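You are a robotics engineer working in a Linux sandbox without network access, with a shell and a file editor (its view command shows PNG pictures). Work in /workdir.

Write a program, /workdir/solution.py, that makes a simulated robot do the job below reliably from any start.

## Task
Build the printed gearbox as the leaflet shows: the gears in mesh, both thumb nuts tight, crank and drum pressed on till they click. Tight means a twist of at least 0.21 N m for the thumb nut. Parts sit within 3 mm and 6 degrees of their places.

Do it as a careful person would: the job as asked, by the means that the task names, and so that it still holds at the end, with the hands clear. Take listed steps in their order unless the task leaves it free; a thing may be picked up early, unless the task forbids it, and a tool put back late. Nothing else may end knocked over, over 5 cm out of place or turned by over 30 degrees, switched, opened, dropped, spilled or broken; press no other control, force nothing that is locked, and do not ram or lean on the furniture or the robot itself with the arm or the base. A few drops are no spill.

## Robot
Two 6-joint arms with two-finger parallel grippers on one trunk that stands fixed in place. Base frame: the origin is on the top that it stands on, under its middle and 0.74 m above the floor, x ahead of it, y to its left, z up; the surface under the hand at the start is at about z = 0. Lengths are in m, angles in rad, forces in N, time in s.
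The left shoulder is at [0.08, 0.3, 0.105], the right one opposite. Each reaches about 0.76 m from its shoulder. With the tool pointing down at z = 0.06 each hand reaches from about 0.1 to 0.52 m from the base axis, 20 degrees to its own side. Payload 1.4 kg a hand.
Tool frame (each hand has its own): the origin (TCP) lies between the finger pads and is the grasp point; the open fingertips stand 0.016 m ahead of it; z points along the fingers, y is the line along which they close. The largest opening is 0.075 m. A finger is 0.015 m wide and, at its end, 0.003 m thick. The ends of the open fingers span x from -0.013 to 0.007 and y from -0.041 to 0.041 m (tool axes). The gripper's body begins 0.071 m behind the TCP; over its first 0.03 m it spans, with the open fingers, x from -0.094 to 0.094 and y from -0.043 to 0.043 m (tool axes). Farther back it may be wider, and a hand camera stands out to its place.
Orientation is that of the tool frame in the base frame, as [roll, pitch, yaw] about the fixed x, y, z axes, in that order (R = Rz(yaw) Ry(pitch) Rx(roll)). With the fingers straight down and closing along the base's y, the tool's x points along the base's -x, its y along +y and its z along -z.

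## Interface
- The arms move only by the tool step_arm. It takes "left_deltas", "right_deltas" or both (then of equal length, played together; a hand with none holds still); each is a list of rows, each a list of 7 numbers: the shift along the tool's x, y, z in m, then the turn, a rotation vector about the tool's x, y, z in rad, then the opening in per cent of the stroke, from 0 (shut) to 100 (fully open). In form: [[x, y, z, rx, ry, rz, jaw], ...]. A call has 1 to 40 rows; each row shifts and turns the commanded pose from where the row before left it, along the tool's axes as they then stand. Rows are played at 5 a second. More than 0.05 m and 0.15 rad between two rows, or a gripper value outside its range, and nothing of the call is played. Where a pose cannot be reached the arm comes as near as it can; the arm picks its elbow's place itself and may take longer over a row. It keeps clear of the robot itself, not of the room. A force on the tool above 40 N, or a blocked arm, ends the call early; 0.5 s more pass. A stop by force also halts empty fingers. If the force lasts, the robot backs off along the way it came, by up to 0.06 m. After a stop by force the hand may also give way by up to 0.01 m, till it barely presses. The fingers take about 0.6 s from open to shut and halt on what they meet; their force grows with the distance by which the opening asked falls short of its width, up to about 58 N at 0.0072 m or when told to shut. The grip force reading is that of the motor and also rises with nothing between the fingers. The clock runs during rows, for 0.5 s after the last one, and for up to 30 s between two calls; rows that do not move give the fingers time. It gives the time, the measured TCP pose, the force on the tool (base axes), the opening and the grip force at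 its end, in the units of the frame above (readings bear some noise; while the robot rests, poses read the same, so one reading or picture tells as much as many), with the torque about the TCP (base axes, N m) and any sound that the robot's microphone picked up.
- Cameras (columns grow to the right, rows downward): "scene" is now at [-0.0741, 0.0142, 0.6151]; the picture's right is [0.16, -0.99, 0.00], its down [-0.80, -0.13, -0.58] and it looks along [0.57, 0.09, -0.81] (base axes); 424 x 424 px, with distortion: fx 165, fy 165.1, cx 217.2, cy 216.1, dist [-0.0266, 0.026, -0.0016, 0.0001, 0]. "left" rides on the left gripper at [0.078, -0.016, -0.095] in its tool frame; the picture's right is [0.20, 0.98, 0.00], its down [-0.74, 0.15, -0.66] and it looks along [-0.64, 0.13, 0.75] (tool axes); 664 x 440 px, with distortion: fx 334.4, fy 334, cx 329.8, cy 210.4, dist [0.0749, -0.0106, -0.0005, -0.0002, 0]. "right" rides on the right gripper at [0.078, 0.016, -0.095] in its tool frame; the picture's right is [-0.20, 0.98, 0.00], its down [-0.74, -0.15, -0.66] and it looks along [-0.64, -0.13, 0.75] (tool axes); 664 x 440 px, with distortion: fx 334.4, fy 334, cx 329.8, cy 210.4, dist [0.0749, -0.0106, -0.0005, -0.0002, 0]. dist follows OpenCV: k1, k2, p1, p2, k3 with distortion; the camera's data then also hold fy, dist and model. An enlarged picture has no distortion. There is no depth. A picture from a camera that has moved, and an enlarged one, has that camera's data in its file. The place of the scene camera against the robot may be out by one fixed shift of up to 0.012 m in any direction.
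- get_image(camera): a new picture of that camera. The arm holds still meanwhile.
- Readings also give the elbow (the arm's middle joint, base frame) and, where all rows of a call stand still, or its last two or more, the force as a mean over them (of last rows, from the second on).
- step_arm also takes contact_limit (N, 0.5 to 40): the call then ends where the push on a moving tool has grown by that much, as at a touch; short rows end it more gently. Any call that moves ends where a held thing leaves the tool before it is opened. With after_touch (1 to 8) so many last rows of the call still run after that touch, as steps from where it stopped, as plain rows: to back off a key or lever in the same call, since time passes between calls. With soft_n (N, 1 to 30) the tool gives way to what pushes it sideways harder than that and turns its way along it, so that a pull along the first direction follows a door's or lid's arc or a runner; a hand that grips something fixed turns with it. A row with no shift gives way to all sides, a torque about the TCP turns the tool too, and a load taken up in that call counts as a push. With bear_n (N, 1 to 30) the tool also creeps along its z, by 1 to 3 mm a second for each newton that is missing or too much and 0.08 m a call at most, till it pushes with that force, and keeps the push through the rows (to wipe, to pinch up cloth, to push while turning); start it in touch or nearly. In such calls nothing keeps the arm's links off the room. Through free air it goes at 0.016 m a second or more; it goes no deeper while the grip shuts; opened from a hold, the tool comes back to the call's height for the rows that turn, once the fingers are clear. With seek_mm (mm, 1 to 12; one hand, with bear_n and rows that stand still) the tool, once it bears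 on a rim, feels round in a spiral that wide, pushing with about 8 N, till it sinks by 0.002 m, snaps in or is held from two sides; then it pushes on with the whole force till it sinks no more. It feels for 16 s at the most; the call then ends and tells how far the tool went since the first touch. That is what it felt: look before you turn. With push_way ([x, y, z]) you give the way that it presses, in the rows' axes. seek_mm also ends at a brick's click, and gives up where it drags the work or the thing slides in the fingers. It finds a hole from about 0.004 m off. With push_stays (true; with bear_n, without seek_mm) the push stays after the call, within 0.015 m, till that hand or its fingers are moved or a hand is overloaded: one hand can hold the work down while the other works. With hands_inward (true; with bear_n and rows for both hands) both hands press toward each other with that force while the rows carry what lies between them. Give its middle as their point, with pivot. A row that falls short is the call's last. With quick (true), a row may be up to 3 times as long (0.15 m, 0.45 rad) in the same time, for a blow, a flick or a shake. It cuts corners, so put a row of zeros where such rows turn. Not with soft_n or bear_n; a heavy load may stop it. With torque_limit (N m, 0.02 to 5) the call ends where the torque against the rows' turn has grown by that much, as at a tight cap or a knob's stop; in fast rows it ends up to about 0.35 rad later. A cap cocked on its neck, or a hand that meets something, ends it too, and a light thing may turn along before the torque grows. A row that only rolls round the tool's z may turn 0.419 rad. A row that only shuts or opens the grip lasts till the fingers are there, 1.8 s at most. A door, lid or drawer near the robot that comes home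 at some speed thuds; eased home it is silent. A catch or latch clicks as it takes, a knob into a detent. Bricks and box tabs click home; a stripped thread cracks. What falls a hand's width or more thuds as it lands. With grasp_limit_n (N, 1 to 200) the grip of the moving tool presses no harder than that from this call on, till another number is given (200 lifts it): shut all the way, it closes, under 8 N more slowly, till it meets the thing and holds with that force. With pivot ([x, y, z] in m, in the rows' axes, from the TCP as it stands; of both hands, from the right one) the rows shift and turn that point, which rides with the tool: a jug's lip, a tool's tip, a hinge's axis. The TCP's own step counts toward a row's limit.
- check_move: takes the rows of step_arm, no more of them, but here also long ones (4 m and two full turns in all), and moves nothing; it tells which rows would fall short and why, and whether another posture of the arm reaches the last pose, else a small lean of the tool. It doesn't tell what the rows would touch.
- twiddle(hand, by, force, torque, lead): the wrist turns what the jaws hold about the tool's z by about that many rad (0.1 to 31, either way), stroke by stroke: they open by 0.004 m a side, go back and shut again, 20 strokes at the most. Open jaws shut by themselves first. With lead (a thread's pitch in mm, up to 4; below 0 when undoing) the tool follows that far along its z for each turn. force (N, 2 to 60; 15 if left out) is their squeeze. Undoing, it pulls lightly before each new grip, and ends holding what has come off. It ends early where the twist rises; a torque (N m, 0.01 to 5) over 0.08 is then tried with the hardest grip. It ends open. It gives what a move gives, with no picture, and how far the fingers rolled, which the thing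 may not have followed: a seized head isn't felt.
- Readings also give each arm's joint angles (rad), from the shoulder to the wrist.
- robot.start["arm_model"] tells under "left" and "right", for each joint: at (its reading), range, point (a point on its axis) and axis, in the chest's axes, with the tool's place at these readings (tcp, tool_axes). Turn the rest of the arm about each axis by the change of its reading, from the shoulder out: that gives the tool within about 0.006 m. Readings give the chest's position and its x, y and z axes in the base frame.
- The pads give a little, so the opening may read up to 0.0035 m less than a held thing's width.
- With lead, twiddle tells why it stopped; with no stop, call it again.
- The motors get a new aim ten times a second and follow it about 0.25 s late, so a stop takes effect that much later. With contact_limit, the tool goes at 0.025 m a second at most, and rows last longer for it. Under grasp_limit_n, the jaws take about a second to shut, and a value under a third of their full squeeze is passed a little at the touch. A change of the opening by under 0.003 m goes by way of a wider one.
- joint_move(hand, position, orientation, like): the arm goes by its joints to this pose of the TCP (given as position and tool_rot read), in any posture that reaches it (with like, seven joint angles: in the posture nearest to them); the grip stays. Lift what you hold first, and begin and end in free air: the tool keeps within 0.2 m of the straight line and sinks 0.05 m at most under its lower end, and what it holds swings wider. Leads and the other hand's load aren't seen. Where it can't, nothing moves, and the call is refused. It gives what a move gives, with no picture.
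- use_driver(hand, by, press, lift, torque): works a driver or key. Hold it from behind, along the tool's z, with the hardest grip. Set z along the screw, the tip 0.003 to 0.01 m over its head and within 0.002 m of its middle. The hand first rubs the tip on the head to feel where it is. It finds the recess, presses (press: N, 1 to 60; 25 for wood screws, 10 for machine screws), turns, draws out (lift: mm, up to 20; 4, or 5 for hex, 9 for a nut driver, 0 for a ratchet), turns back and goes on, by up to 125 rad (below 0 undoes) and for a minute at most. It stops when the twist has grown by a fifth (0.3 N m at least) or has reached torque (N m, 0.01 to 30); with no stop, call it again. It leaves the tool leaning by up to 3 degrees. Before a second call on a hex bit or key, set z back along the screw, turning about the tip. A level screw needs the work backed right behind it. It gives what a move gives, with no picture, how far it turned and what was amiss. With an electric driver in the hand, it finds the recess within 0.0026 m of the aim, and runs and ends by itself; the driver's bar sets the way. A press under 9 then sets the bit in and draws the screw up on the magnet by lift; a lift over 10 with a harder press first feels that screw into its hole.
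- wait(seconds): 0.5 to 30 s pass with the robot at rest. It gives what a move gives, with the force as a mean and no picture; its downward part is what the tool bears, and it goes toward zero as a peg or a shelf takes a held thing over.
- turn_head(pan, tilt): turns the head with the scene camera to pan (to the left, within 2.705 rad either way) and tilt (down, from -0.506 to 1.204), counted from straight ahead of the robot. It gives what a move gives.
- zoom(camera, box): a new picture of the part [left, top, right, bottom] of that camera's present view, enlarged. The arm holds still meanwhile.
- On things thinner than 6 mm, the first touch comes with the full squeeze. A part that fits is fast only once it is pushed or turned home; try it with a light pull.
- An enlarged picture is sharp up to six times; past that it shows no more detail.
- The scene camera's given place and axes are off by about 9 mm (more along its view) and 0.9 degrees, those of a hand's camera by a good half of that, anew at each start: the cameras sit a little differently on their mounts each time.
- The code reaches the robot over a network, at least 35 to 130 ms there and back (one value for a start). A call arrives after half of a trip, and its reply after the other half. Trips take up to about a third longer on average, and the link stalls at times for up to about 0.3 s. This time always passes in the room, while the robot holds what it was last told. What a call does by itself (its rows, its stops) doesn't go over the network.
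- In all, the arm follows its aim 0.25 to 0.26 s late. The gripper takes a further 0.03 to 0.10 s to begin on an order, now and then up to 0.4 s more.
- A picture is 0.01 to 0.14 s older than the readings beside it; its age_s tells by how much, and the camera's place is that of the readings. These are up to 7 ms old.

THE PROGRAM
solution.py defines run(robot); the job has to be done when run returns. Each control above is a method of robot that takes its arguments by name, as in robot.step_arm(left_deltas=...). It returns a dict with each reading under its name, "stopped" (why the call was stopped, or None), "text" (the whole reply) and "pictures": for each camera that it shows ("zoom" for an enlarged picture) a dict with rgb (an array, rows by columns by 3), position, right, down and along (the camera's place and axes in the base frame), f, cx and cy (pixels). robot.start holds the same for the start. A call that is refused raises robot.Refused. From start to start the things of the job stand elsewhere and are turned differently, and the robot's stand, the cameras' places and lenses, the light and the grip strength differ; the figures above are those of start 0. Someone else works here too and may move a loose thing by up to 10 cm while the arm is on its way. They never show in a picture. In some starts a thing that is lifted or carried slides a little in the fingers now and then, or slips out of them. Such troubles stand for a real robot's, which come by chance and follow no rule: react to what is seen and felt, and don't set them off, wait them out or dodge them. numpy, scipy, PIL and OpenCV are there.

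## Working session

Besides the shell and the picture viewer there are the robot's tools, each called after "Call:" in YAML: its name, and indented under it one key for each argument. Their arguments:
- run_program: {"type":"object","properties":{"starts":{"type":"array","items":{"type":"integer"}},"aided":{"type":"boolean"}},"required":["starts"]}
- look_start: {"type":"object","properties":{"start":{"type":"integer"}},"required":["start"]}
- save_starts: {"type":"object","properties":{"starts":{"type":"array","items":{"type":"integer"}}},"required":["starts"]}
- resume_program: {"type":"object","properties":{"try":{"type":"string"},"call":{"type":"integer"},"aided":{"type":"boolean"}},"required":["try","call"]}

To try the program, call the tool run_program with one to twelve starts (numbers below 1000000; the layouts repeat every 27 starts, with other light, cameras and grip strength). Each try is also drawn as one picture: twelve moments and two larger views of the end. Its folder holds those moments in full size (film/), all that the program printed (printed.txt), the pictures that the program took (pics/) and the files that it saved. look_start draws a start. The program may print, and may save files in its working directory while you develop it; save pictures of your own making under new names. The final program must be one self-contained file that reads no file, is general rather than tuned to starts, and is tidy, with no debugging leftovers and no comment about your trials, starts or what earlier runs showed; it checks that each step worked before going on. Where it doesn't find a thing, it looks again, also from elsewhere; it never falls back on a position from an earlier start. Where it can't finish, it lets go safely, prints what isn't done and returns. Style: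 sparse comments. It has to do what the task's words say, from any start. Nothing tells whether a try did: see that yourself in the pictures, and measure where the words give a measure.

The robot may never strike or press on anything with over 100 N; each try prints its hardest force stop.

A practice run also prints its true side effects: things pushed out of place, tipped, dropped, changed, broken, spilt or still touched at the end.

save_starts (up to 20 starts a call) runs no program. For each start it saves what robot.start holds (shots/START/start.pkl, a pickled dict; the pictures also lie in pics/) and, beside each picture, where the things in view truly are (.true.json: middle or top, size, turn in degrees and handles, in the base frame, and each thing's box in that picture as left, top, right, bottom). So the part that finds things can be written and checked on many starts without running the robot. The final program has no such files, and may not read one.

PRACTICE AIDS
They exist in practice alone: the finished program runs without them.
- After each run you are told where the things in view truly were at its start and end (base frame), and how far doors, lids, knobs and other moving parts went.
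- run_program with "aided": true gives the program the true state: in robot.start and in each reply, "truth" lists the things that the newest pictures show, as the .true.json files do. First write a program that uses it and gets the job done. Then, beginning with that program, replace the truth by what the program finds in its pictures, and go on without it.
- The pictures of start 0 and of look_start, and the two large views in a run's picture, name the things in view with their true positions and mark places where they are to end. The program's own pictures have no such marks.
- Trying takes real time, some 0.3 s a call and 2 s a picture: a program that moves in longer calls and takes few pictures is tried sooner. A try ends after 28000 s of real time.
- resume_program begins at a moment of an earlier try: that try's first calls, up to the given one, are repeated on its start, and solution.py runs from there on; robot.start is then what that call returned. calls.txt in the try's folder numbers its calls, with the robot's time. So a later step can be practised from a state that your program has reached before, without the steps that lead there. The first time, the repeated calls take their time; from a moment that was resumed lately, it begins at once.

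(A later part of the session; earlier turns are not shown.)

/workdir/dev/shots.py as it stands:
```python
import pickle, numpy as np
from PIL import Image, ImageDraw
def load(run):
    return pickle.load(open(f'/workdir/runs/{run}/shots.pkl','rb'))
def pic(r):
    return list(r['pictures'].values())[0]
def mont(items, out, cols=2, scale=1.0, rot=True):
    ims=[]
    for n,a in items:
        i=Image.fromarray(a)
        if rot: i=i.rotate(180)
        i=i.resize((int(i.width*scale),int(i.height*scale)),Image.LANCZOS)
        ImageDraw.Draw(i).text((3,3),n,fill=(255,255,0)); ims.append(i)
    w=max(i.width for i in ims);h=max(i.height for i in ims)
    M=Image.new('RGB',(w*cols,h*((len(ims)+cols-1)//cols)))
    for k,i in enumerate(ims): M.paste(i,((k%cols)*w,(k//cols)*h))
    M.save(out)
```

```bash
cd /workdir && grep -v -e '  lower' -e '  travel' -e 'stroke' runs/032_start5/log.txt | cut -c1-210 | head -130
```

```text
[12 8s] base from afar (282.7 85.4 0.0 yaw -86.6 lean 0.0) truth [286.  81.  33.] yaw -88.0 tilt 0
[15 18s]   base right sigma [ 4.9  6.3  5.8 40.8 39.3 36.3] share 0.90 support 0.40 n 212 miss [-2.7  0.1 -2.3 13.5 -4.3 -0.2]
[18 23s]   base right sigma [1.1 1.  0.7 3.7 3.5 4.3] share 0.72 support 0.62 n 414 miss [-0.4 -0.7  0.   0.4 -3.8  0.5]
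[21 30s]   base right sigma [1.  1.2 0.6 3.4 3.5 2.5] share 0.86 support 0.46 n 212 miss [ 0.2  0.7  0.1 -1.4  4.4  1. ]
[26 40s]   base left sigma [ 5.4  5.9  5.8 36.9 35.3 30.6] share 0.90 support 0.67 n 308 miss [ 2.4 -0.9 -2.2 11.3  8.1  9.2]
[29 46s]   base left sigma [0.9 1.  0.7 3.2 3.5 3.1] share 0.89 support 0.63 n 392 miss [ 0.1  0.3 -0.  -1.1 -0.9 -0.4]
[32 53s]   base left sigma [1.2 1.3 0.6 3.7 3.9 5.4] share 1.00 support 0.51 n 222 miss [-0.8 -0.7 -0.4 -0.5  3.6 -0.4]
[32 53s]   stock cover 0.92 (405.6 119.5 0.0 yaw 103.9 lean 0.0) truth [409. 120.   4.] err [-3.4 -0.5  0. ] yaw -77.0 tilt 0
[32 53s]   stock winding drum 0.91 (440.4 327.5 0.0 yaw 3.8 lean 0.0) truth [445. 327.   9.] err [-4.6  0.5  0. ] yaw 35.0 tilt 0
[32 53s]   stock thumb nut 0.90 (502.2 -67.7 0.0 yaw 0.9 lean 0.0) truth [502. -67.   7.] err [ 0.2 -0.7  0. ] yaw 86.0 tilt 0
[32 53s]   stock long spacer 0.87 (369.4 -97.5 0.0 yaw 1.0 lean 0.0) truth [368. -96.  11.] err [ 1.4 -1.5  0. ] yaw -22.0 tilt 0
[32 53s]   stock double gear 0.87 (376.2 448.7 0.0 yaw -2.9 lean 0.0) truth [382. 448.  11.] err [-5.8  0.7  0. ] yaw -175.0 tilt 0
[32 53s]   stock input pinion 0.85 (173.1 352.1 0.0 yaw 1.9 lean 0.0) no truth
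[32 53s]   stock output gear 0.83 (361.7 345.8 0.0 yaw -1.3 lean 0.0) truth [366. 346.  17.] err [-4.3 -0.2  0. ] yaw 25.0 tilt 0
[32 53s]   stock pillar 0.83 (435.2 -120.5 0.0 yaw 0.6 lean 0.0) truth [ 434. -120.   17.] err [ 1.2 -0.5  0. ] yaw 170.0 tilt 0
[32 53s]   stock thumb nut 0.83 (82.8 -117.7 0.0 yaw 9.3 lean 0.0) truth [  82. -113.    7.] err [ 0.8 -4.7  0. ] yaw 166.0 tilt 0
[32 53s]   stock short spacer 0.80 (292.4 -99.8 0.0 yaw -0.6 lean 0.0) truth [291. -98.   6.] err [ 1.4 -1.8 -0.5] yaw 24.0 tilt 0
[32 53s]   stock pillar 0.77 (479.8 -109.4 0.0 yaw 0.1 lean 0.0) truth [ 479. -109.   17.] err [ 0.8 -0.4  0. ] yaw -140.0 tilt 0
[32 53s]   stock crank 0.75 (228.3 425.9 0.0 yaw -131.0 lean 0.0) no truth
[32 53s]   stock short spacer 0.73 (401.2 -205.1 0.0 yaw -0.4 lean 0.0) truth [ 399. -204.    6.] err [ 2.2 -1.1 -0.5] yaw -74.0 tilt 0
[32 53s]   stock double gear 0.73 (120.0 77.6 0.0 yaw -6.8 lean 0.0) truth [122.  81.  11.] err [-2.  -3.4  0. ] yaw 145.0 tilt 0
[32 53s]   stock pillar 0.73 (252.5 -150.5 0.0 yaw -0.8 lean 0.0) truth [ 251. -148.   17.] err [ 1.5 -2.5  0. ] yaw 178.0 tilt 0
[32 53s]   stock pillar 0.71 (119.8 -50.2 0.0 yaw -0.3 lean 0.0) truth [120. -46.  17.] err [-0.2 -4.2  0. ] yaw 57.0 tilt 0
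[32 53s] STEP long spacer D right cost 1.34 tilt 8.00 (369.4 -97.5 0.0 yaw 1.0 lean 0.0)
[37 93s]   sight long spacer score 0.00 share 0.03 moved [-0.  -0.2  0. ] (369.4 -97.7 0.0 yaw 1.0 lean 0.0) no truth
[38 93s] TROUBLE Trouble('the long spacer is not where it was') 
[52 100s]   stock cover 0.92 (405.6 119.5 0.0 yaw 103.8 lean 0.0) truth [409. 120.   4.] err [-3.4 -0.5 -0. ] yaw -77.0 tilt 0
[52 100s]   stock winding drum 0.91 (440.5 327.6 0.0 yaw 2.0 lean 0.0) truth [445. 327.   9.] err [-4.5  0.6  0. ] yaw 35.0 tilt 0
[52 100s]   stock thumb nut 0.87 (501.7 -66.8 0.0 yaw -8.4 lean 0.0) truth [502. -67.   7.] err [-0.3  0.2  0. ] yaw 86.0 tilt 0
[52 100s]   stock long spacer 0.86 (314.0 -173.6 0.0 yaw 1.7 lean 0.0) no truth
[52 100s]   stock input pinion 0.85 (173.0 352.0 0.0 yaw 3.5 lean 0.0) no truth
[52 100s]   stock double gear 0.84 (375.8 448.2 0.0 yaw -2.8 lean 0.0) truth [382. 448.  11.] err [-6.2  0.2  0. ] yaw -175.0 tilt 0
[52 100s]   stock output gear 0.84 (361.5 345.6 0.0 yaw -1.1 lean 0.0) truth [366. 346.  17.] err [-4.5 -0.4  0. ] yaw 25.0 tilt 0
[52 100s]   stock short spacer 0.82 (292.2 -100.1 0.0 yaw -0.4 lean 0.0) truth [ 399. -204.    6.] err [-106.8  103.9   -0.5] yaw -74.0 tilt 0
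[52 100s]   stock pillar 0.80 (435.7 -120.7 0.0 yaw -0.4 lean 0.0) truth [ 434. -120.   17.] err [ 1.7 -0.7  0. ] yaw 170.0 tilt 0
[52 100s]   stock thumb nut 0.80 (83.0 -117.9 0.0 yaw -9.5 lean 0.0) truth [  82. -113.    7.] err [ 1.  -4.9  0. ] yaw 166.0 tilt 0
[52 100s]   stock crank 0.77 (227.4 426.7 0.0 yaw -128.5 lean 0.0) no truth
[52 100s]   stock pillar 0.75 (479.8 -109.4 0.0 yaw 0.6 lean 0.0) truth [ 479. -109.   17.] err [ 0.8 -0.4  0. ] yaw -140.0 tilt 0
[52 100s]   stock short spacer 0.74 (401.2 -205.0 0.0 yaw 0.1 lean 0.0) truth [ 399. -204.    6.] err [ 2.2 -1.  -0.5] yaw -74.0 tilt 0
[52 100s]   stock double gear 0.73 (119.9 77.6 0.0 yaw -6.8 lean 0.0) truth [122.  81.  11.] err [-2.1 -3.4  0. ] yaw 145.0 tilt 0
[52 100s]   stock pillar 0.72 (119.4 -50.0 0.0 yaw -0.2 lean 0.0) truth [120. -46.  17.] err [-0.6 -4.   0. ] yaw 57.0 tilt 0
[52 100s]   stock pillar 0.68 (252.6 -150.6 0.0 yaw -0.1 lean 0.0) truth [ 251. -148.   17.] err [ 1.6 -2.6  0. ] yaw 178.0 tilt 0
[52 100s] STEP long spacer D right cost 1.29 tilt 8.00 (314.0 -173.6 0.0 yaw 1.7 lean 0.0)
[55 134s]   sight long spacer score 0.89 share 0.76 moved [-3.2  0.  -2.3] (310.8 -173.6 -2.3 yaw 1.2 lean 0.7) truth [ 312. -171.   11.] err [-1.2 -2.5 -2.3] yaw -11.0 tilt 0
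[57 135s]   sight long spacer score 0.89 share 0.78 moved [-0.5  0.9  0.2] (313.3 -171.6 0.1 yaw 3.7 lean 0.5) truth [ 312. -171.   11.] err [ 1.2 -0.6  0.1] yaw -11.0 tilt 0
[60 140s]   grasp miss [-0.4 -0.4 -0.4]
[61 141s]   gap 14.20 of 16
[65 147s]   held long spacer share 0.91 n 70 support 0.56 moved [-0.4 -0.6  0.5  0.   0.6  1.6] lean 0.66 truth [291.  23.  66.] err [-1.  -1.5 -0.2] yaw 18.0 tilt 0
[66 147s]   base right sigma [0.6 0.6 0.6 2.6 2.5 2.2] share 0.82 support 0.53 n 397 miss [-0.3 -0.2  0.1  0.5 -1.4 -0.8]
[71 154s]   over [ 0.2 -0.4 33.3] aim [0. 0. 0.] 0.00
[72 154s]   true truth [290.  24.  55.] err [-1.  -0.5  0.8] yaw 17.0 tilt 1 truth [286.  81.  33.] err [-1.3 -0.3 -0.6] yaw -88.0 tilt 0
[78 163s]   over [-0.2  1.  32.1] aim [-0.5  0.5  0. ] 0.00
[84 170s]   base right sigma [0.5 0.5 0.5 2.1 2.2 2.1] share 0.81 support 0.56 n 414 miss [-0.1 -0.2  0.1  0.4 -0.8  0.4]
[85 170s]   seated long spacer share 0.73 n 80 off [ 0.  -0.  -2.7  0.  -0.  -0.3] yawsd 2.86 truth [288.  24.  23.] err [0.7 0.  0.4] yaw 17.0 tilt 0
[85 170s] STEP short spacer C right cost 2.31 tilt 8.00 (401.2 -205.0 0.0 yaw 0.1 lean 0.0)
[88 177s]   sight short spacer score 0.92 share 1.00 moved [-0.   4.3 -1. ] (401.2 -200.7 -1.0 yaw -1.1 lean 0.2) truth [ 399. -204.    6.] err [ 2.2  3.3 -1.5] yaw -74.0 tilt 0
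[90 179s]   sight short spacer score 0.93 share 1.00 moved [ 0.  -1.1  0.1] (401.1 -201.9 -0.8 yaw -1.7 lean 0.3) truth [ 399. -204.    6.] err [ 2.1  2.1 -1.3] yaw -74.0 tilt 0
[95 186s]   grasp miss [ 1.3  0.7 -0.6]
[96 187s]   gap 14.40 of 16
[100 192s]   held short spacer share 0.98 n 72 support 0.51 moved [ 0.5 -0.3  0.8 -0.1  0.6  0.6] lean 0.64 truth [285.  64.  74.] err [ 0.5 -0.2 -0.8] yaw -50.0 tilt 0
[101 192s]   base right sigma [0.5 0.5 0.5 2.  2.  2.2] share 0.88 support 0.56 n 393 miss [-0.2 -0.1 -0.2  0.9  0.4 -0.6]
[106 200s]   over [ 1.1  0.4 45.1] aim [0. 0. 0.] 0.00
[107 200s]   true truth [290.  61.  63.] err [-1.4  1.2 -0.8] yaw -51.0 tilt 0 truth [286.  81.  33.] err [-0.1 -0.3 -0.4] yaw -88.0 tilt 0
[114 209s]   over [ 0.5  1.4 45.1] aim [-0.5  0.   0. ] 0.00
[121 219s]   base right sigma [0.5 0.5 0.5 1.9 1.9 2. ] share 0.85 support 0.60 n 411 miss [-0.2 -0.1  0.1 -0.4 -1.1 -0.2]
[122 219s]   seated short spacer share 0.76 n 90 off [ 0.2 -0.5  1.6  0.1 -0.4  0.2] yawsd 2.26 truth [287.  62.  18.] err [-1.   0.9 -0.6] yaw -51.0 tilt 0
[122 219s] STEP input pinion A left cost 1.69 tilt 0.00 (173.0 352.0 0.0 yaw 3.5 lean 0.0)
[127 230s]   sight input pinion score 0.88 share 0.87 moved [-4.3  4.6 -0.4] (168.7 356.7 -0.4 yaw 38.4 lean 1.4) truth [178. 354.  28.] err [-8.8  2.2 -0.4] yaw -179.0 tilt 0
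[129 231s]   sight input pinion score 0.90 share 0.91 moved [ 0.6 -0.3  0.3] (170.5 356.9 0.6 yaw 38.1 lean 1.1) truth [178. 354.  28.] err [-7.2  2.4  0.6] yaw -179.0 tilt 0
[130 234s]   grasp miss [ 0.3 -0.4 -0.8]
[131 235s]   gap 14.80 of 16
[135 242s]   held input pinion share 0.89 n 126 support 0.64 moved [ 0.5  0.2  0.2 -0.9 -0.2  0.5] lean 1.01 truth [283. 137.  82.] err [-0.3  0.1 -1.9] yaw 80.0 tilt 1
[136 242s]   base left sigma [0.6 0.6 0.6 2.4 2.3 2. ] share 0.83 support 0.58 n 373 miss [-0.4 -0.2 -0.1 -0.8 -1.  -0.6]
[139 248s]   over [-0.2  0.3 33.5] aim [0. 0. 0.] 0.00
[140 248s]   true truth [282. 139.  74.] err [-1.1 -0.  -1.1] yaw 80.0 tilt 0 truth [286.  81.  33.] err [-1.2  0.7 -0.4] yaw -88.0 tilt 0
[147 257s]   over [ 1.  -0.7 32.7] aim [ 0.5 -0.5  0. ] 0.00
[151 263s]   over [-0.7 -0.6 32.1] aim [-1.  -0.5  0. ] 0.00
[157 270s]   over [ 0.9  0.6 32.5] aim [0.5 1.  0. ] 0.00
[161 276s]   over [-0.8  1.9 32.6] aim [-1.   1.5  0. ] -0.00
[168 285s]   over [-2.9  0.1 32.9] aim [-2.  0.  0.] 0.00
[174 293s]   over [ 0.  -2.6 32.1] aim [ 0. -2.  0.] 0.00
[180 301s]   over [ 1.7  1.2 34. ] aim [1.5 1.5 0. ] -0.00
[185 307s]   over [-1.7 -1.3 33.6] aim [-1.5 -1.   0. ] 0.00
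[187 310s] TROUBLE Trouble('the input pinion does not go on') 
[190 313s]   held input pinion share 0.89 n 125 support 0.65 moved [-0.1 -0.4 -0.3  0.  -0.2  0.1] lean 0.32 truth [282. 140.  81.] err [-1.2 -0.4 -0.7] yaw 44.0 tilt 0
[191 313s]   base left sigma [0.6 0.6 0.5 2.1 2.1 1.8] share 0.98 support 0.53 n 244 miss [-0.3 -0.2 -0.1  0.  -0.5 -0. ]
[196 321s]   over [-0.   0.3 32.9] aim [0. 0. 0.] 0.00
[197 321s]   true truth [283. 140.  73.] err [-1.  -0.8 -0.3] yaw 44.0 tilt 0 truth [286.  81.  33.] err [-0.6  0.3 -0. ] yaw -88.0 tilt 0
[201 326s]   over [ 0.  -1.1 31.8] aim [ 0. -1.  0.] 0.00
[205 332s]   over [ 0.8  0.4 31.7] aim [1.  0.5 0. ] 0.00
[212 341s]   over [-0.7  0.1 31.6] aim [-1.5  0.   0. ] 0.00
[217 347s]   over [-0.4  1.8 33.7] aim [-0.5  2.   0. ] -0.00
[222 354s]   over [ 1.7 -0.4 32.7] aim [ 1.5 -1.   0. ] 0.00
[228 362s]   base left sigma [0.5 0.5 0.5 1.9 2.  1.7] share 0.97 support 0.56 n 259 miss [-0.2 -0.  -0.1 -0.6 -0.4  0.5]
[229 362s]   seated input pinion share 0.77 n 124 off [ 0.1 -0.2 -0.1  0.3  0.8 -0.9] yawsd 0.26 truth [284. 138.  40.] err [-2.   0.7  0.4] yaw 44.0 tilt 0
[229 362s] STEP double gear B left cost 0.73 tilt 0.00 (119.9 77.6 0.0 yaw -6.8 lean 0.0)
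[232 366s]   sight double gear score 0.87 share 0.87 moved [ 0.8 -0.7  2. ] (120.7 76.9 2.0 yaw -6.2 lean 0.5) truth [122.  81.  11.] err [-1.2 -4.1  2. ] yaw 145.0 tilt 0
[234 368s]   sight double gear score 0.87 share 0.86 moved [-0.8 -0.   0. ] (120.1 76.7 1.7 yaw -6.5 lean 0.5) truth [122.  81.  11.] err [-1.8 -4.2  1.7] yaw 145.0 tilt 0
[236 373s]   grasp miss [-0.5  0.   0.3]
[237 374s]   gap 27.00 of 28.30
[241 379s]   held double gear share 0.94 n 365 support 0.60 moved [-0.5  0.3 -0.1 -0.2 -0.3  0.4] lean 0.75 truth [286. 101.  77.] err [ 0.5 -1.1 -1.6] yaw 135.0 tilt 1
[242 379s]   base left sigma [0.5 0.5 0.5 1.9 1.9 1.7] share 0.96 support 0.55 n 215 miss [-0.2  0.  -0.1  0.2 -0.1 -0.9]
[243 379s]   seated input pinion share 0.68 n 109 off [ 0.2 -0.3 35.9 -0.1  0.6 -0.6] yawsd 0.24 truth [284. 138.  40.] err [-1.2 -0.3 -0.7] yaw 44.0 tilt 0
[246 385s]   over [-0.4 -0.5 45.5] aim [0. 0. 0.] 0.00
[247 385s]   true truth [285. 100.  68.] err [-0.5 -0.8 -0.2] yaw 134.0 tilt 0 truth [286.  81.  33.] err [ 0.2 -0.4 -0.7] yaw -88.0 tilt 0
[253 393s]   over [ 0.8  0.7 43.7] aim [0.5 0.5 0. ] 0.00
[257 398s]   over [-1.6  1.1 44. ] aim [-1.  1.  0.] 0.00
[261 404s]   over [ 1.4 -1.  45.8] aim [ 1. -1.  0.] 4.50
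[268 414s]   base left sigma [0.5 0.5 0.5 1.8 1.8 1.6] share 0.95 support 0.58 n 233 miss [-0.1 -0.1 -0.  -0.2  0.   0.3]
[269 414s]   seated double gear share 0.77 n 333 off [ 0.1  0.1 -4.2  0.4 -0.1 -0.7] yawsd 0.11 truth [286. 100.  23.] err [-0.8 -0.   0.2] yaw 130.0 tilt 0
[269 414s] STEP double gear C left cost 12.94 tilt 40.00 (375.8 448.2 0.0 yaw -2.8 lean 0.0)
[272 424s]   sight double gear score 0.90 share 0.66 moved [-0.5  4.  -0.6] (375.3 452.2 -0.6 yaw -2.4 lean 0.4) truth [382. 448.  11.] err [-6.7  4.1 -0.6] yaw -175.0 tilt 0
[272 424s] TROUBLE NoWay('the double gear cannot be taken this way') 
[272 424s] TROUBLE Trouble('no double gear is in reach') 
[286 432s]   stock cover 0.93 (407.5 121.4 0.0 yaw 104.2 lean 0.0) truth [409. 120.   4.] err [-1.5  1.4  0. ] yaw -77.0 tilt 0
[286 432s]   stock winding drum 0.92 (441.5 329.6 0.0 yaw 3.4 lean 0.0) truth [445. 327.   9.] err [-3.5  2.6  0. ] yaw 35.0 tilt 0
[286 432s]   stock thumb nut 0.89 (504.9 -64.5 0.0 yaw 8.9 lean 0.0) truth [502. -67.   7.] err [2.9 2.5 0. ] yaw 86.0 tilt 0
[286 432s]   stock double gear 0.85 (376.7 450.2 0.0 yaw -2.5 lean 0.0) truth [382. 448.  11.] err [-5.3  2.2  0. ] yaw -175.0 tilt 0
[286 432s]   stock thumb nut 0.82 (86.0 -117.3 0.0 yaw 9.6 lean 0.0) truth [  82. -113.    7.] err [ 4.  -4.3  0. ] yaw 166.0 tilt 0
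[286 432s]   stock pillar 0.81 (482.9 -107.1 0.0 yaw 0.4 lean 0.0) truth [ 479. -109.   17.] err [3.9 1.9 0. ] yaw -140.0 tilt 0
[286 432s]   stock short spacer 0.80 (295.5 -98.5 0.0 yaw 0.1 lean 0.0) truth [287.  62.  18.] err [   8.5 -160.5  -12.5] yaw -51.0 tilt 0
[286 432s]   stock output gear 0.79 (362.6 347.3 0.0 yaw -1.0 lean 0.0) truth [366. 346.  17.] err [-3.4  1.3  0. ] yaw 25.0 tilt 0
[286 432s]   stock pillar 0.78 (438.5 -118.5 0.0 yaw 0.5 lean 0.0) truth [ 434. -120.   17.] err [4.5 1.5 0. ] yaw 170.0 tilt 0
[286 432s]   stock crank 0.76 (228.8 427.2 0.0 yaw -130.2 lean 0.0) no truth
[286 432s]   stock pillar 0.72 (255.8 -149.3 0.0 yaw -0.1 lean 0.0) truth [ 251. -148.   17.] err [ 4.8 -1.3  0. ] yaw 178.0 tilt 0
[286 432s]   stock pillar 0.71 (122.3 -49.6 0.0 yaw -0.7 lean 0.0) truth [120. -46.  17.] err [ 2.3 -3.6  0. ] yaw 57.0 tilt 0
[286 432s] STEP double gear C left cost 18.55 tilt 40.00 (376.7 450.2 0.0 yaw -2.5 lean 0.0)
[289 464s]   sight double gear score 0.91 share 0.66 moved [-1.3  3.  -0.3] (375.3 453.1 -0.3 yaw -2.3 lean 0.7) truth [382. 448.  11.] err [-6.7  5.  -0.3] yaw -175.0 tilt 0
[289 464s] TROUBLE NoWay('the double gear cannot be taken this way') 
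[289 464s] TROUBLE Trouble('no double gear is in reach') 
```

```bash
cd /workdir && sed -n '/STEP input pinion/,/STEP double gear C/p' runs/032_start5/log.txt | grep -e lower -e over -e twisted -e true -e '<' | cut -c1-150
```

```text
[139 248s]   over [-0.2  0.3 33.5] aim [0. 0. 0.] 0.00
[140 248s]   true truth [282. 139.  74.] err [-1.1 -0.  -1.1] yaw 80.0 tilt 0 truth [286.  81.  33.] err [-1.2  0.7 -0.4] yaw -88.0 tilt 0
[141 249s]   lower 23.50 height 29.72 [-1.4  1.1 28.1] F [ 2.  -3.  19.7]
[147 257s]   over [ 1.  -0.7 32.7] aim [ 0.5 -0.5  0. ] 0.00
[148 259s]   lower 23.50 height 29.30 [-1.2  1.1 27.8] F [ 0.  -0.3 20.2]
[151 263s]   over [-0.7 -0.6 32.1] aim [-1.  -0.5  0. ] 0.00
[152 264s]   lower 23.50 height 29.70 [-0.8  0.6 28.1] F [ 2.7 -1.8 19.2]
[157 270s]   over [ 0.9  0.6 32.5] aim [0.5 1.  0. ] 0.00
[158 272s]   lower 23.50 height 30.11 [-1.2  0.7 28.4] F [ 2.1 -2.  16.5]
[161 276s]   over [-0.8  1.9 32.6] aim [-1.   1.5  0. ] -0.00
[162 277s]   lower 23.50 height 30.41 [-0.7 -0.1 28.6] F [ 3.  -1.1 15.2]
[168 285s]   over [-2.9  0.1 32.9] aim [-2.  0.  0.] 0.00
[169 286s]   lower 23.50 height 29.75 [-1.1  0.4 28.1] F [ 0.6 -1.7 21. ]
[174 293s]   over [ 0.  -2.6 32.1] aim [ 0. -2.  0.] 0.00
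[175 294s]   lower 23.50 height 30.18 [-0.7  0.5 28.5] F [ 0.6 -0.4 14.5]
[180 301s]   over [ 1.7  1.2 34. ] aim [1.5 1.5 0. ] -0.00
[181 302s]   lower 23.50 height 29.67 [-0.7  0.4 28.1] F [ 2.1 -1.4 19.3]
[185 307s]   over [-1.7 -1.3 33.6] aim [-1.5 -1.   0. ] 0.00
[186 309s]   lower 23.50 height 29.98 [-0.4  0.7 28.3] F [ 1.7 -2.6 17. ]
[196 321s]   over [-0.   0.3 32.9] aim [0. 0. 0.] 0.00
[197 321s]   true truth [283. 140.  73.] err [-1.  -0.8 -0.3] yaw 44.0 tilt 0 truth [286.  81.  33.] err [-0.6  0.3 -0. ] yaw -88.0 tilt 0
[198 322s]   lower 23.50 height 29.75 [-0.7  0.8 28.1] F [ 1.6 -1.9 18.3]
[201 326s]   over [ 0.  -1.1 31.8] aim [ 0. -1.  0.] 0.00
[202 328s]   lower 23.50 height 29.89 [-1.   1.3 28.2] F [ 0.8 -3.7 17.8]
[205 332s]   over [ 0.8  0.4 31.7] aim [1.  0.5 0. ] 0.00
[206 333s]   lower 23.50 height 30.01 [-0.9  1.5 28.3] F [ 0.1 -3.  20.1]
[212 341s]   over [-0.7  0.1 31.6] aim [-1.5  0.   0. ] 0.00
[213 342s]   lower 23.50 height 30.18 [ 0.1  0.7 28.4] F [ 1.4 -2.4 16.3]
[217 347s]   over [-0.4  1.8 33.7] aim [-0.5  2.   0. ] -0.00
[218 349s]   lower 23.50 height 29.87 [ 0.9  1.4 28.2] F [ 0.3 -3.4 18.8]
[222 354s]   over [ 1.7 -0.4 32.7] aim [ 1.5 -1.   0. ] 0.00
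[223 355s]   lower 23.50 height 23.04 [-0.6  0.2 23. ] F [1.3 0.8 1.5]
[224 357s]   lower 11.50 height 10.54 [-1.2 -0.1 10.5] F [-0.4  0.6  1. ]
[225 359s]   lower -2.50 height -0.75 [-1.2  0.8 -1.2] F [ 1.9 -3.8 13.6]
[246 385s]   over [-0.4 -0.5 45.5] aim [0. 0. 0.] 0.00
[247 385s]   true truth [285. 100.  68.] err [-0.5 -0.8 -0.2] yaw 134.0 tilt 0 truth [286.  81.  33.] err [ 0.2 -0.4 -0.7] yaw -88.0 tilt 0
[248 387s]   lower 35.50 height 42.72 [-1.4  0.7 40.8] F [-0.2 -3.4 17.6]
[253 393s]   over [ 0.8  0.7 43.7] aim [0.5 0.5 0. ] 0.00
[254 395s]   lower 35.50 height 42.76 [-0.3  1.8 40.9] F [ 1.1 -2.4 17.3]
[257 398s]   over [-1.6  1.1 44. ] aim [-1.  1.  0.] 0.00
[258 400s]   lower 35.50 height 42.66 [-0.8  0.5 40.8] F [-0.2 -1.4 15.7]
[261 404s]   over [ 1.4 -1.  45.8] aim [ 1. -1.  0.] 4.50
[262 405s]   lower 35.50 height 35.27 [-0.4  0.5 35.3] F [-0.9  1.6 -0.5]
[263 407s]   lower 23.50 height 24.35 [-0.8  1.  24.1] F [-0.8  0.4  1.1]
[264 409s]   lower 11.50 height 13.46 [-0.8  0.9 13. ] F [-0.9  0.6  1.2]
[265 410s]   lower -2.50 height 0.19 [-1.3  1.  -0.5] F [-1.   1.3  7. ]
```

```bash
cd /workdir && for s in 1 5 8 13; do echo "start $s: $(awk '/STEP/{if(k)printf "%s:%d ", k, n; k=$4; n=0} /  over/{n++} END{printf "%s:%d\n", k, n}' runs/032_start$s/log.txt)"; done
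```

```text
start 1: long:1 short:1 input:3 double:1 double:2 short:1 output:1 pillar:1 pillar:1 pillar:1 pillar:0 pillar:1 cover:1 thumb:0 thumb:0 thumb:0 thumb:0 thumb:0 thumb:0 thumb:0 thumb:0 thumb:0 thumb:6 thumb:0 thumb:1 crank:1 winding:0 winding:1
start 5: long:0 long:2 short:2 input:15 double:4 double:0 double:0 double:0 double:0 double:0 double:0 double:0 double:0
start 8: long:1 short:1 input:1 double:1 double:2 short:1 output:1 pillar:4 pillar:1 pillar:2 pillar:2 cover:2 thumb:4 thumb:9 crank:1 winding:1
start 13: long:1 short:1 input:1 double:2 double:1 short:3 output:1 pillar:1 pillar:1 pillar:1 pillar:1 cover:1 thumb:3 thumb:2 crank:1 winding:1
```

```bash
cd /workdir && sed -n '/STEP pillar plain 2/,/TIGHTEN/p' runs/032_start1/log.txt | grep -v -e '  travel' -e '  base' -e '  lower' -e stock | cut -c1-170 | head -70
```

```text
[280 395s] STEP pillar plain 2 right cost 1.55 tilt 8.00 (418.9 -245.3 0.0 yaw -1.7 lean 0.0)
[285 405s]   sight pillar score 0.92 share 0.93 moved [ 1.2 14.9 -0.9] (420.1 -230.3 -0.9 yaw -5.4 lean 0.5) truth [ 415. -246.   17.] err [ 5.  15.8 -0.9] yaw -179.0 til
[287 406s]   sight pillar score 0.94 share 0.93 moved [-0.4  0.7  0.1] (419.3 -229.6 -0.6 yaw -7.5 lean 0.3) truth [ 415. -246.   17.] err [ 4.3 16.5 -0.6] yaw -179.0 til
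[290 411s]   grasp miss [-0.3 -0.5  0. ]
[291 412s]   gap 14.60 of 16
[295 418s]   held pillar share 0.81 n 81 support 0.52 moved [-0.1  0.6 -1.5 -1.9 -0.3  0.2] lean 1.01 truth [313. -89.  82.] err [-0.1  8.7  0.2] yaw -91.0 tilt 1
[298 422s]   over [-0.1  0.5 43.2] aim [0. 0. 0.] 0.00
[299 422s]   true truth [316. -88.  71.] err [-1.1  9.6  0.9] yaw -90.0 tilt 0 truth [332.  17.  33.] err [-4.8  9.5 -0.3] yaw -90.0 tilt 0
[307 433s]   seated pillar share 0.68 n 79 off [ 0.3 -0.2  1.4 -0.2 -0.5  1. ] yawsd 4.16 truth [315. -89.  29.] err [-1.1 10.9  0.2] yaw -90.0 tilt 0
[307 433s] STEP pillar threaded 2 right cost 6.66 tilt 32.00 (617.7 -143.5 0.0 yaw -1.1 lean 0.0)
[310 439s]   sight pillar score 0.95 share 0.91 moved [-1.5 22.4 -4.3] (616.2 -121.1 -4.3 yaw 0.0 lean 0.2) truth [ 616. -148.   17.] err [ 0.1 26.9 -4.3] yaw -19.0 tilt 
[312 441s]   sight pillar score 0.95 share 0.90 moved [-0.4  0.1  0.1] (617.3 -120.6 -1.2 yaw -0.4 lean 0.3) truth [ 616. -148.   17.] err [ 1.2 27.4 -1.2] yaw -19.0 tilt
[317 448s]   grasp miss [-3.1 -1.1 -0.6]
[318 449s]   gap 14.10 of 16
[319 451s] SET DOWN pillar (340.0 -240.0 0.0 yaw 0.0 lean 0.0) cost 2.00 tool tilt 32.39
[322 458s]   held pillar share 0.72 n 76 support 0.49 moved [ 0.1  0.6  0.5 -0.2  0.2  0.1] lean 1.26 truth [ 332. -251.   53.] err [ 6.2 12.  -1.2] yaw -16.0 tilt 1
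[326 464s] STEP pillar threaded 2 right cost 1.50 tilt 8.00 (340.0 -240.0 0.0 yaw 0.0 lean 0.0)
[329 467s]   sight pillar score 0.89 share 0.95 moved [ 3.5 -0.7 -0.3] (343.5 -240.7 -0.3 yaw -3.5 lean 0.3) truth [ 337. -253.   17.] err [ 6.6 12.4 -0.3] yaw -17.0 tilt
[331 469s]   sight pillar score 0.90 share 0.89 moved [-0.2  0.6 -0.3] (343.3 -240.1 -0.5 yaw -4.1 lean 0.4) truth [ 337. -253.   17.] err [ 6.3 13.  -0.5] yaw -17.0 tilt
[332 471s]   grasp miss [-0.5  0.4 -0. ]
[333 472s]   gap 13.80 of 16
[337 479s]   held pillar share 0.78 n 73 support 0.51 moved [ 0.1  0.2  0.8 -1.1  0.1  0.2] lean 0.35 truth [349. -87.  93.] err [ 0.6 12.4  0.5] yaw 80.0 tilt 0
[342 484s]   over [-0.5 -0.3 56.7] aim [0. 0. 0.] 0.00
[343 484s]   true truth [348. -88.  85.] err [ 1.3 12.   0.3] yaw 79.0 tilt 0 truth [332.  17.  33.] err [-4.5 10.9  0.1] yaw -90.0 tilt 0
[352 497s]   seated pillar share 0.62 n 73 off [ 0.3 -0.2  3.9 -0.2 -0.1  0.8] yawsd 3.25 truth [349. -89.  29.] err [-0.4 13.7  0.1] yaw 79.0 tilt 0
[352 497s] STEP cover posts left cost 2.33 tilt 8.00 (419.3 64.8 0.0 yaw 90.7 lean 0.0)
[357 508s]   sight cover score 0.79 share 0.98 moved [-4.1 13.7 -2.6] (415.2 78.6 -2.6 yaw 92.4 lean 0.1) truth [422.  62.   4.] err [-6.8 16.6 -2.6] yaw -90.0 tilt 0
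[359 511s]   sight cover score 0.81 share 0.98 moved [-1.4  0.5  1. ] (413.9 79.1 -1.3 yaw 92.5 lean 0.3) truth [422.  62.   4.] err [-8.2 17.  -1.3] yaw -90.0 tilt 0
[361 515s]   grasp miss [-0.1  0.1  1.3]
[362 516s]   gap 54.90 of 56
[366 522s]   held cover share 0.96 n 151 support 0.69 moved [ 0.  -0.  -0.3 -1.1 -0.1  1.9] lean 0.12 truth [271.  16.  84.] err [-3.5  7.3  1.4] yaw -91.0 tilt 1
[369 527s]   over [-0.   0.4 23.9] aim [0. 0. 0.] 0.00
[370 527s]   true truth [333.  17.  74.] err [-4.2 10.7  0.5] yaw -90.0 tilt 0 truth [332.  17.  33.] err [-3.2 10.4  0.8] yaw -90.0 tilt 0
[377 534s]   seated cover share 0.92 n 129 off [-0.2 -0.3 -0.1  0.1 -0.1  1.4] yawsd 0.09 truth [333.  16.  50.] err [-4.5 11.7  0.9] yaw -90.0 tilt 0
[377 534s] STEP thumb nut threaded 1 left cost 1.05 tilt 0.00 (89.4 -142.7 0.0 yaw -7.0 lean 0.0)
[378 534s]   check 21 left hand would fall short: row 20, 21 (row 20: the arm would meet the robot's body; short by 0.006 m and 0.0 rad; no clear posture reaches the last
[378 534s] TROUBLE NoWay('there is no free way') 
[378 534s] STEP thumb nut threaded 1 left cost 1.12 tilt 16.00 (89.4 -142.7 0.0 yaw -7.0 lean 0.0)
[381 542s]   sight thumb nut score 0.91 share 0.84 moved [ 5.3 -4.3  5.8] (94.8 -147.0 5.8 yaw -6.0 lean 1.0) truth [  89. -140.    7.] err [ 5.8 -6.8  5.8] yaw 108.0 til
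[383 543s]   sight thumb nut score 0.93 share 0.86 moved [-1.3  1.   0.3] (93.5 -145.5 5.7 yaw -6.2 lean 0.5) truth [  89. -140.    7.] err [ 4.5 -5.5  5.7] yaw 108.0 til
[386 548s]    < step_arm {} None left hand out of reach, approached as far as the arm can: row 1 (row 1: the arm would meet the robot's body; short by 0.004 m and 0.017 r
[386 548s] TROUBLE Stopped('out of reach') 
[386 548s] STEP thumb nut threaded 1 left cost 1.27 tilt 0.00 (93.5 -145.1 5.3 yaw -6.2 lean 0.0)
[388 549s]   check 26 left hand would fall short: row 26 (row 26: the arm would meet the robot's body; short by 0.03 m and 0.0 rad; no clear posture reaches the last pose
[388 549s] TROUBLE NoWay('there is no free way') 
[388 549s] STEP thumb nut threaded 1 left cost 1.41 tilt 0.00 (93.5 -145.1 5.3 yaw -6.2 lean 0.0)
[389 549s]   check 26 left hand would fall short: row 26 (row 26: the arm would meet the robot's body; short by 0.03 m and 0.0 rad; no clear posture reaches the last pose
[389 549s] TROUBLE NoWay('there is no free way') 
[389 549s] STEP thumb nut threaded 1 left cost 1.43 tilt 8.00 (93.5 -145.1 5.3 yaw -6.2 lean 0.0)
[390 549s]   check 26 left hand would fall short: row 26 (row 26: the arm would meet the robot's body; short by 0.032 m and 0.0 rad; no clear posture reaches the last pos
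[390 549s] TROUBLE NoWay('there is no free way') 
[390 549s] STEP thumb nut threaded 1 left cost 1.51 tilt 16.00 (93.5 -145.1 5.3 yaw -6.2 lean 0.0)
[391 549s]   check 26 left hand would fall short: row 26 (row 26: the arm would meet the robot's body; short by 0.006 m and 0.0 rad; no clear posture reaches the last pos
[391 549s] TROUBLE NoWay('there is no free way') 
[391 549s] STEP thumb nut threaded 1 left cost 1.64 tilt 16.00 (93.5 -145.1 5.3 yaw -6.2 lean 0.0)
[392 549s]   check 26 left hand would fall short: row 26 (row 26: the arm would meet the robot's body; short by 0.029 m and 0.0 rad; no clear posture reaches the last pos
[392 549s] TROUBLE NoWay('there is no free way') 
[392 549s] STEP thumb nut threaded 1 left cost 1.77 tilt 16.00 (93.5 -145.1 5.3 yaw -6.2 lean 0.0)
[393 549s]   check 26 left hand would fall short: row 26 (row 26: the arm would meet the robot's body; short by 0.026 m and 0.0 rad; no clear posture reaches the last pos
[393 549s] TROUBLE NoWay('there is no free way') 
[393 549s] STEP thumb nut threaded 1 left cost 2.31 tilt 16.00 (93.5 -145.1 5.3 yaw -6.2 lean 0.0)
[394 549s]   check 26 left hand would fall short: row 26 (row 26: the arm would meet the robot's body; short by 0.024 m and 0.0 rad; no clear posture reaches the last pos
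[394 549s] TROUBLE NoWay('there is no free way') 
[394 549s] STEP thumb nut threaded 1 right cost 2.39 tilt 16.00 (536.3 -137.9 0.0 yaw -5.9 lean 0.0)
[399 568s]   sight thumb nut score 0.92 share 0.82 moved [ 1.  20.9 -0.2] (537.3 -117.0 -0.2 yaw -4.1 lean 0.3) truth [ 535. -141.    7.] err [ 2.3 24.  -0.2] yaw -10.0 t
[401 570s]   sight thumb nut score 0.94 share 0.84 moved [-0.4 -1.5 -0.7] (536.9 -118.6 -0.9 yaw -4.4 lean 0.1) truth [ 535. -141.    7.] err [ 1.9 22.4 -0.9] yaw -10.0 t
[406 576s]   grasp miss [0.1 0.7 0.3]
[407 577s]   gap 26.70 of 28
[411 583s]   held thumb nut share 0.77 n 188 support 0.33 moved [ 0.3 -0.1 -0.1 -0.1  0.   0. ] lean 0.83 truth [314. 123.  83.] err [-8.  11.1  1.3] yaw 52.0 tilt 0
[420 594s]   over [-1.8 -1.2  5.9] aim [0. 0. 0.] 0.00
```

```bash
cd /workdir && sed -n '/STEP thumb nut/,/STEP crank/p' runs/032_start8/log.txt | grep -e lower -e over -e twisted -e true -e TIGHT -e snug -e seated -e held | cut -c1-150
```

```text
[404 587s]   held thumb nut share 0.80 n 199 support 0.39 moved [-0.7  0.5 -0.3  0.  -0.3 -0.2] lean 0.87 truth [299. 286.  83.] err [ 1.3  3.5 -0.4] 
[407 591s]   lower -2.00 height 5.20 [-0.7  0.2  3.3] F [-0.8 -0.7 19.5]
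[410 595s]   over [ 0.5 -0.4  7.9] aim [0. 0. 0.] 0.00
[411 595s]   true truth [298. 286.  76.] err [ 2.   3.8 -0.3] yaw 30.0 tilt 1 truth [321. 183.  33.] err [ 0.6  2.8 -0.1] yaw -87.0 tilt 0
[412 596s]   lower -2.50 height 4.93 [-2.4 -0.3  3. ] F [-0.8 -1.1 22.5]
[418 604s]   over [-0.4  0.5  7.9] aim [-0.5  0.5  0. ] 0.00
[419 606s]   lower -2.50 height 4.29 [-2.3  0.1  2.5] F [-1.  -1.  22.9]
[422 609s]   over [-1.5 -1.   8. ] aim [-1. -1.  0.] 0.00
[423 611s]   lower -2.50 height 3.60 [-2.2  0.1  2. ] F [-0.4 -0.7 23.2]
[426 615s]   over [0.9 0.9 6.3] aim [1. 1. 0.] 0.00
[427 616s]   lower -2.50 height 0.34 [-0.1 -0.9 -0.4] F [ 0.  -0.9  5.6]
[431 618s]   seated thumb nut share 0.84 n 192 off [ 0.   0.  -0.3  0.6 -0.4 -0.1] yawsd 0.25 truth [299. 287.  68.] err [0.8 2.9 0.1] yaw 30.0 tilt 0
[431 618s] TIGHTEN threaded 1 left cost 2.19 arc 240 tilt 0.00
[484 832s]   snug 2202 [-0.12, 0.23, 0.53]
[489 837s]   seated thumb nut share 0.75 n 167 off [-0.   0.3 -0.6  0.3 -0.3  0.8] yawsd 0.27 truth [298. 287.  61.] err [ 2.1  3.1 -0.9] yaw 10.0 til
[504 860s]   held thumb nut share 0.80 n 187 support 0.32 moved [-0.7  0.5 -0.2  0.1 -0.1 -0.1] lean 0.66 truth [339.  80.  84.] err [ 0.9  3.4 -0.6] 
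[507 864s]   lower -2.00 height 5.42 [-0.5 -1.7  3.5] F [-0.3 -1.7  7.1]
[511 869s]   over [-0.2 -0.3  7.6] aim [0. 0. 0.] 0.00
[512 869s]   true truth [342.  76.  76.] err [0.5 4.3 0.3] yaw 78.0 tilt 1 truth [321. 183.  33.] err [0.2 2.4 0.3] yaw -87.0 tilt 0
[513 870s]   lower -2.50 height 5.31 [-1.3 -1.9  3.3] F [ 1.2  1.8 10. ]
[519 878s]   over [-0.7  1.9  7.8] aim [0.5 0.5 0. ] 0.00
[520 879s]   lower -2.50 height 4.94 [-1.  -0.7  3. ] F [-0.2  2.4  8.7]
[523 883s]   over [0.8 0.7 6.9] aim [1.  0.5 0. ] 0.00
[524 885s]   lower -2.50 height 5.24 [-0.4 -0.8  3.2] F [1.7 2.4 9.3]
[530 892s]   over [-2.4 -0.5  7.6] aim [-1.  -0.5  0. ] 0.00
[531 894s]   lower -2.50 height 5.82 [-1.6 -0.4  3.7] F [1.1 1.8 8.1]
[534 897s]   over [ 0.6 -1.3  6.8] aim [ 0.5 -1.   0. ] -0.00
[535 899s]   lower -2.50 height 5.79 [-0.2 -0.6  3.6] F [1.3 2.3 7.7]
[539 904s]   over [-1.4  0.6  6.2] aim [-1.   0.5  0. ] 0.00
[540 905s]   lower -2.50 height 5.56 [-0.7 -0.8  3.5] F [0.9 3.5 9.5]
[543 909s]   over [2.4 0.2 7.2] aim [2. 0. 0.] 0.00
[544 910s]   lower -2.50 height 5.49 [-0.5 -0.2  3.4] F [2.6 2.8 9.1]
[550 918s]   over [-1.5 -1.1  9.1] aim [-1.  -1.5  0. ] -0.00
[551 920s]   lower -2.50 height 5.03 [-0.8 -2.3  3.1] F [-0.1  1.9 10.6]
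[556 926s]   over [1.3 1.8 7. ] aim [1.  1.5 0. ] 0.00
[557 927s]   lower -2.50 height 0.63 [ 0.4  0.2 -0.2] F [1.9 5.2 4.2]
[561 930s]   seated thumb nut share 0.83 n 198 off [-0.1  0.4 -0.8  1.   0.7  0.1] yawsd 0.24 truth [343.  79.  68.] err [ 0.2  2.1 -0.3] yaw 78.0 til
[561 930s] TIGHTEN threaded 2 left cost 2.31 arc 240 tilt 0.00
[621 1138s]   snug 2202 [-0.09, 0.11, 0.09, 0.15, 0.08, 0.16, 0.25, 0.27]
[630 1151s]   snug 2220 [-0.25, 0.28, 0.4, 0.45, 0.52]
[635 1154s]   seated thumb nut share 0.75 n 174 off [-0.1  0.1  8.7 -0.6  0.1 -0.4] yawsd 0.24 truth [343.  79.  61.] err [ 0.5  1.3 -0.1] yaw 39.0 ti
```

```bash
cd /workdir && cat dev/t13.py dev/lib.py dev/ed.py; ls shots/5 shots/5/pics; python3 - <<'E'
import json
d=json.load(open('/workdir/shots/5/pics/000_scene.true.json'))
print(type(d), (d if isinstance(d,list) else list(d.items()))[:2])
E
```

```text
from lib import *
job=load_job('030_start5'); job.fallen=set(); job.shunned=[]
print(np.array(job.room.walls).round(2))
part=[p for p in job.loose if p.kind=='double gear']
for p in part:
    print(pz(p.T), clearance(job.room.walls,p.T[None,None,:3,3],0))
    for arm in job.arms[:1]:
        for t in TILTS:
            ways,c=job.pick_costs(arm,p,t); q=arm.chain.solve(ways); m=arm.margin(q).min(1)
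            ok=m>-.05
            lw=np.full(len(m),np.nan); lw2=lw.copy()
            if ok.any(): lw[ok]=job.leeway(arm,q[ok],job.obstacles(arm,p),46).min(1); lw2[ok]=job.leeway(arm,q[ok],job.room.walls,46).min(1)
            print(round(t/DEG),'margin',m.round(2),'leeway',lw.round(0),'walls',lw2.round(0))
import os, glob
os.environ['OMP_NUM_THREADS']='1'; os.environ['OPENBLAS_NUM_THREADS']='1'
for _f in sorted(glob.glob('/workdir/src/[a-y]_*.py')): exec(compile(open(_f).read(), _f, 'exec'))
from shots import load, pic, mont
import pickle, time, sys
np.set_printoptions(precision=2, suppress=True, linewidth=200)
RUNS=['007_start1','007_start6','007_start8','008_start3','008_start12','008_start13','008_start16']
def show(view, fits, scale=1, crop=None, gamma=.7):
    im = cv2.resize((255*(view.rgb/255.)**gamma).astype(np.uint8), None, fx=scale, fy=scale, interpolation=cv2.INTER_CUBIC)
    b = cv2.resize(view.blind, im.shape[1::-1]) > 0; im[b] = im[b] * .7 + np.array([50, 0, 0])
    allp=[]
    for f in fits:
        if not hasattr(f, 'X'): continue
        P = view.pixel(apply(f.T, f.X)); allp.append(P)
        for p, m, w, c in zip(P, f.miss, f.weight, f.colour):
            col = (255, 0, 0) if abs(m) > 1.2 or w < .2 else (0, 255, 255) if c >= 0 else (255, 255, 0)
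            x, y = np.round((p + .5) * scale - .5).astype(int); im[max(y,0):y + 2, max(x,0):x + 2] = col
    if crop and allp:
        P = np.vstack(allp) * scale; c = (P.min(0) + P.max(0)) / 2
        im = cv2.getRectSubPix(im, (crop, crop), (float(int(c[0])), float(int(c[1]))))
    return im
def undist(p):
    if 'dist' not in p: return p
    K=np.array([[p['f'],0,p['cx']],[0,p['fy'],p['cy']],[0,0,1]]);K2=K.copy();K2[1,1]=p['f']
    q={k:v for k,v in p.items() if k!='dist'}; q['rgb']=cv2.undistort(p['rgb'],K,np.array(p['dist'],float),None,K2); return q
def raw(run, n):
    r = pickle.load(open(f'/workdir/runs/{run}/raw/{n:03d}.pkl', 'rb')); p = r['pictures']; p['rgb'] = cv2.imdecode(p['rgb'], 1); r['pictures'] = {'zoom': p}; return r
def load_job(run, call=None):
    class R: start=pickle.load(open('/workdir/shots/0/start.pkl','rb'))
    class U(pickle.Unpickler):
        def persistent_load(s, k): return R if k == 'spy' else globals()[k]
    fs=sorted(glob.glob(f'/workdir/runs/{run}/keep/*_job.pkl')); ns=[int(f.split('/')[-1][:3]) for f in fs]
    k=max([i for i,n in enumerate(ns) if call is None or n<=call] or [0])
    return U(open(fs[k],'rb')).load()
def hand_view(job, run, n, name):
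    p=raw(run,n)['pictures']['zoom']; arm=job.arms[name=='right']
    q=arm.chain.solve(camera_of(p)@inv(arm.mount)); arm.angles=q; arm.slack=0*q; v=View(p,np.float32(arm.table)); v.camera=arm.camera
    return arm,v
def log(*a): pass
def snap(*a): pass
def truth(*a): return ''
def pz(T): return '(%.1f %.1f %.1f yaw %.1f lean %.1f)' % (*T[:3, 3], yaw_of(T) / DEG, lean_of(T) / DEG)
DEV={}
def sub(p, *pairs):
    p='/workdir/'+p; s=open(p).read()
    for a,b in pairs:
        assert s.count(a)==1,(p,a,s.count(a))
        s=s.replace(a,b)
    open(p,'w').write(s)
def between(p, start, end, new):
    """replaces from start up to (not including) end; end None = to the end of the file"""
    p='/workdir/'+p; s=open(p).read(); assert s.count(start)==1,(p,start,s.count(start))
    i=s.index(start); j=len(s) if end is None else s.index(end,i+1)
    open(p,'w').write(s[:i]+new+s[j:])
shots/5:
pics
start.pkl

shots/5/pics:
000_left.json
000_left.png
000_left.true.json
000_right.json
000_right.png
000_right.true.json
000_scene.json
000_scene.png
000_scene.true.json
<class 'dict'> [('time_s', 0.0), ('things', [{'name': 'gearbox base', 'centre': [0.286, 0.081, 0.033], 'size': [0.25, 0.09, 0.066], 'yaw': -88.0, 'tilt': 0, 'foot_top_z': [0.0, 0.066], 'box': [186, 188, 247, 215]}, {'name': 'pillar', 'centre': [0.479, -0.109, 0.017], 'size': [0.016, 0.016, 0.034], 'yaw': -140.0, 'tilt': 0, 'foot_top_z': [0.0, 0.034], 'box': [262, 168, 268, 176]}, {'name': 'pillar', 'centre': [0.251, -0.148, 0.017], 'size': [0.016, 0.016, 0.034], 'yaw': 178.0, 'tilt': 0, 'foot_top_z': [0.0, 0.034], 'box': [269, 213, 276, 220]}, {'name': 'pillar', 'centre': [0.434, -0.12, 0.017], 'size': [0.016, 0.016, 0.034], 'yaw': 170.0, 'tilt': 0, 'foot_top_z': [0.0, 0.034], 'box': [265, 177, 270, 184]}, {'name': 'pillar',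 'centre': [0.12, -0.046, 0.017], 'size': [0.016, 0.016, 0.034], 'yaw': 57.0, 'tilt': 0, 'foot_top_z': [0.0, 0.034], 'box': [241, 239, 246, 247]}, {'name': 'short spacer', 'centre': [0.399, -0.204, 0.006], 'size': [0.016, 0.016, 0.011], 'yaw': -74.0, 'tilt': 0, 'foot_top_z': [0.0, 0.011]}, {'name': 'double gear', 'centre': [0.382, 0.448, 0.011], 'size': [0.054, 0.054, 0.022], 'yaw': -175.0, 'tilt': 0, 'foot_top_z': [0.0, 0.022], 'box': [140, 168, 151, 178]}, {'name': 'double gear', 'centre': [0.122, 0.081, 0.011], 'size': [0.054, 0.054, 0.022], 'yaw': 145.0, 'tilt': 0, 'foot_top_z': [0.0, 0.022], 'box': [202, 231, 216, 245]}, {'name': 'output gear', 'centre': [0.366, 0.346, 0.017], 'size': [0.054, 0.054, 0.034], 'yaw': 25.0, 'tilt': 0, 'foot_top_z': [0.0, 0.034], 'box': [158, 173, 170, 183]}, {'name': 'gearbox cover', 'centre': [0.409, 0.12, 0.004], 'size': [0.236, 0.056, 0.008], 'yaw': -77.0, 'tilt': 0, 'foot_top_z': [0.0, 0.008], 'box': [188, 173, 240, 185]}, {'name': 'thumb nut', 'centre': [0.502, -0.067, 0.007], 'size': [0.028, 0.028, 0.014], 'yaw': 86.0, 'tilt': 0, 'foot_top_z': [0.0, 0.014], 'box': [253, 166, 260, 172]}, {'name': 'thumb nut', 'centre': [0.082, -0.113, 0.007], 'size': [0.028, 0.028, 0.014], 'yaw': 166.0, 'tilt': 0, 'foot_top_z': [0.0, 0.014], 'box': [256, 253, 265, 261]}, {'name': 'winding drum', 'centre': [0.445, 0.327, 0.009], 'size': [0.04, 0.04, 0.018], 'yaw': 35.0, 'tilt': 0, 'foot_top_z': [0.0, 0.018], 'box': [169, 162, 178, 170]}, {'name': 'burnt hot end', 'centre': [0.385, -0.315, 0.007], 'size': [0.03, 0.079, 0.014], 'yaw': -90.0, 'tilt': 0, 'foot_top_z': [0.0, 0.014], 'box': [306, 189, 315, 205]}, {'name': 'cooling fan', 'centre': [0.395, -0.4, 0.005], 'size': [0.04, 0.04, 0.01], 'yaw': -90.0, 'tilt': 0, 'foot_top_z': [0.0, 0.01], 'box': [325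, 193, 337, 203]}, {'name': 'new hot end', 'centre': [0.255, -0.28, 0.007], 'size': [0.03, 0.079, 0.014], 'yaw': -90.0, 'tilt': 0, 'foot_top_z': [0.0, 0.014], 'box': [300, 214, 309, 231]}])]
```

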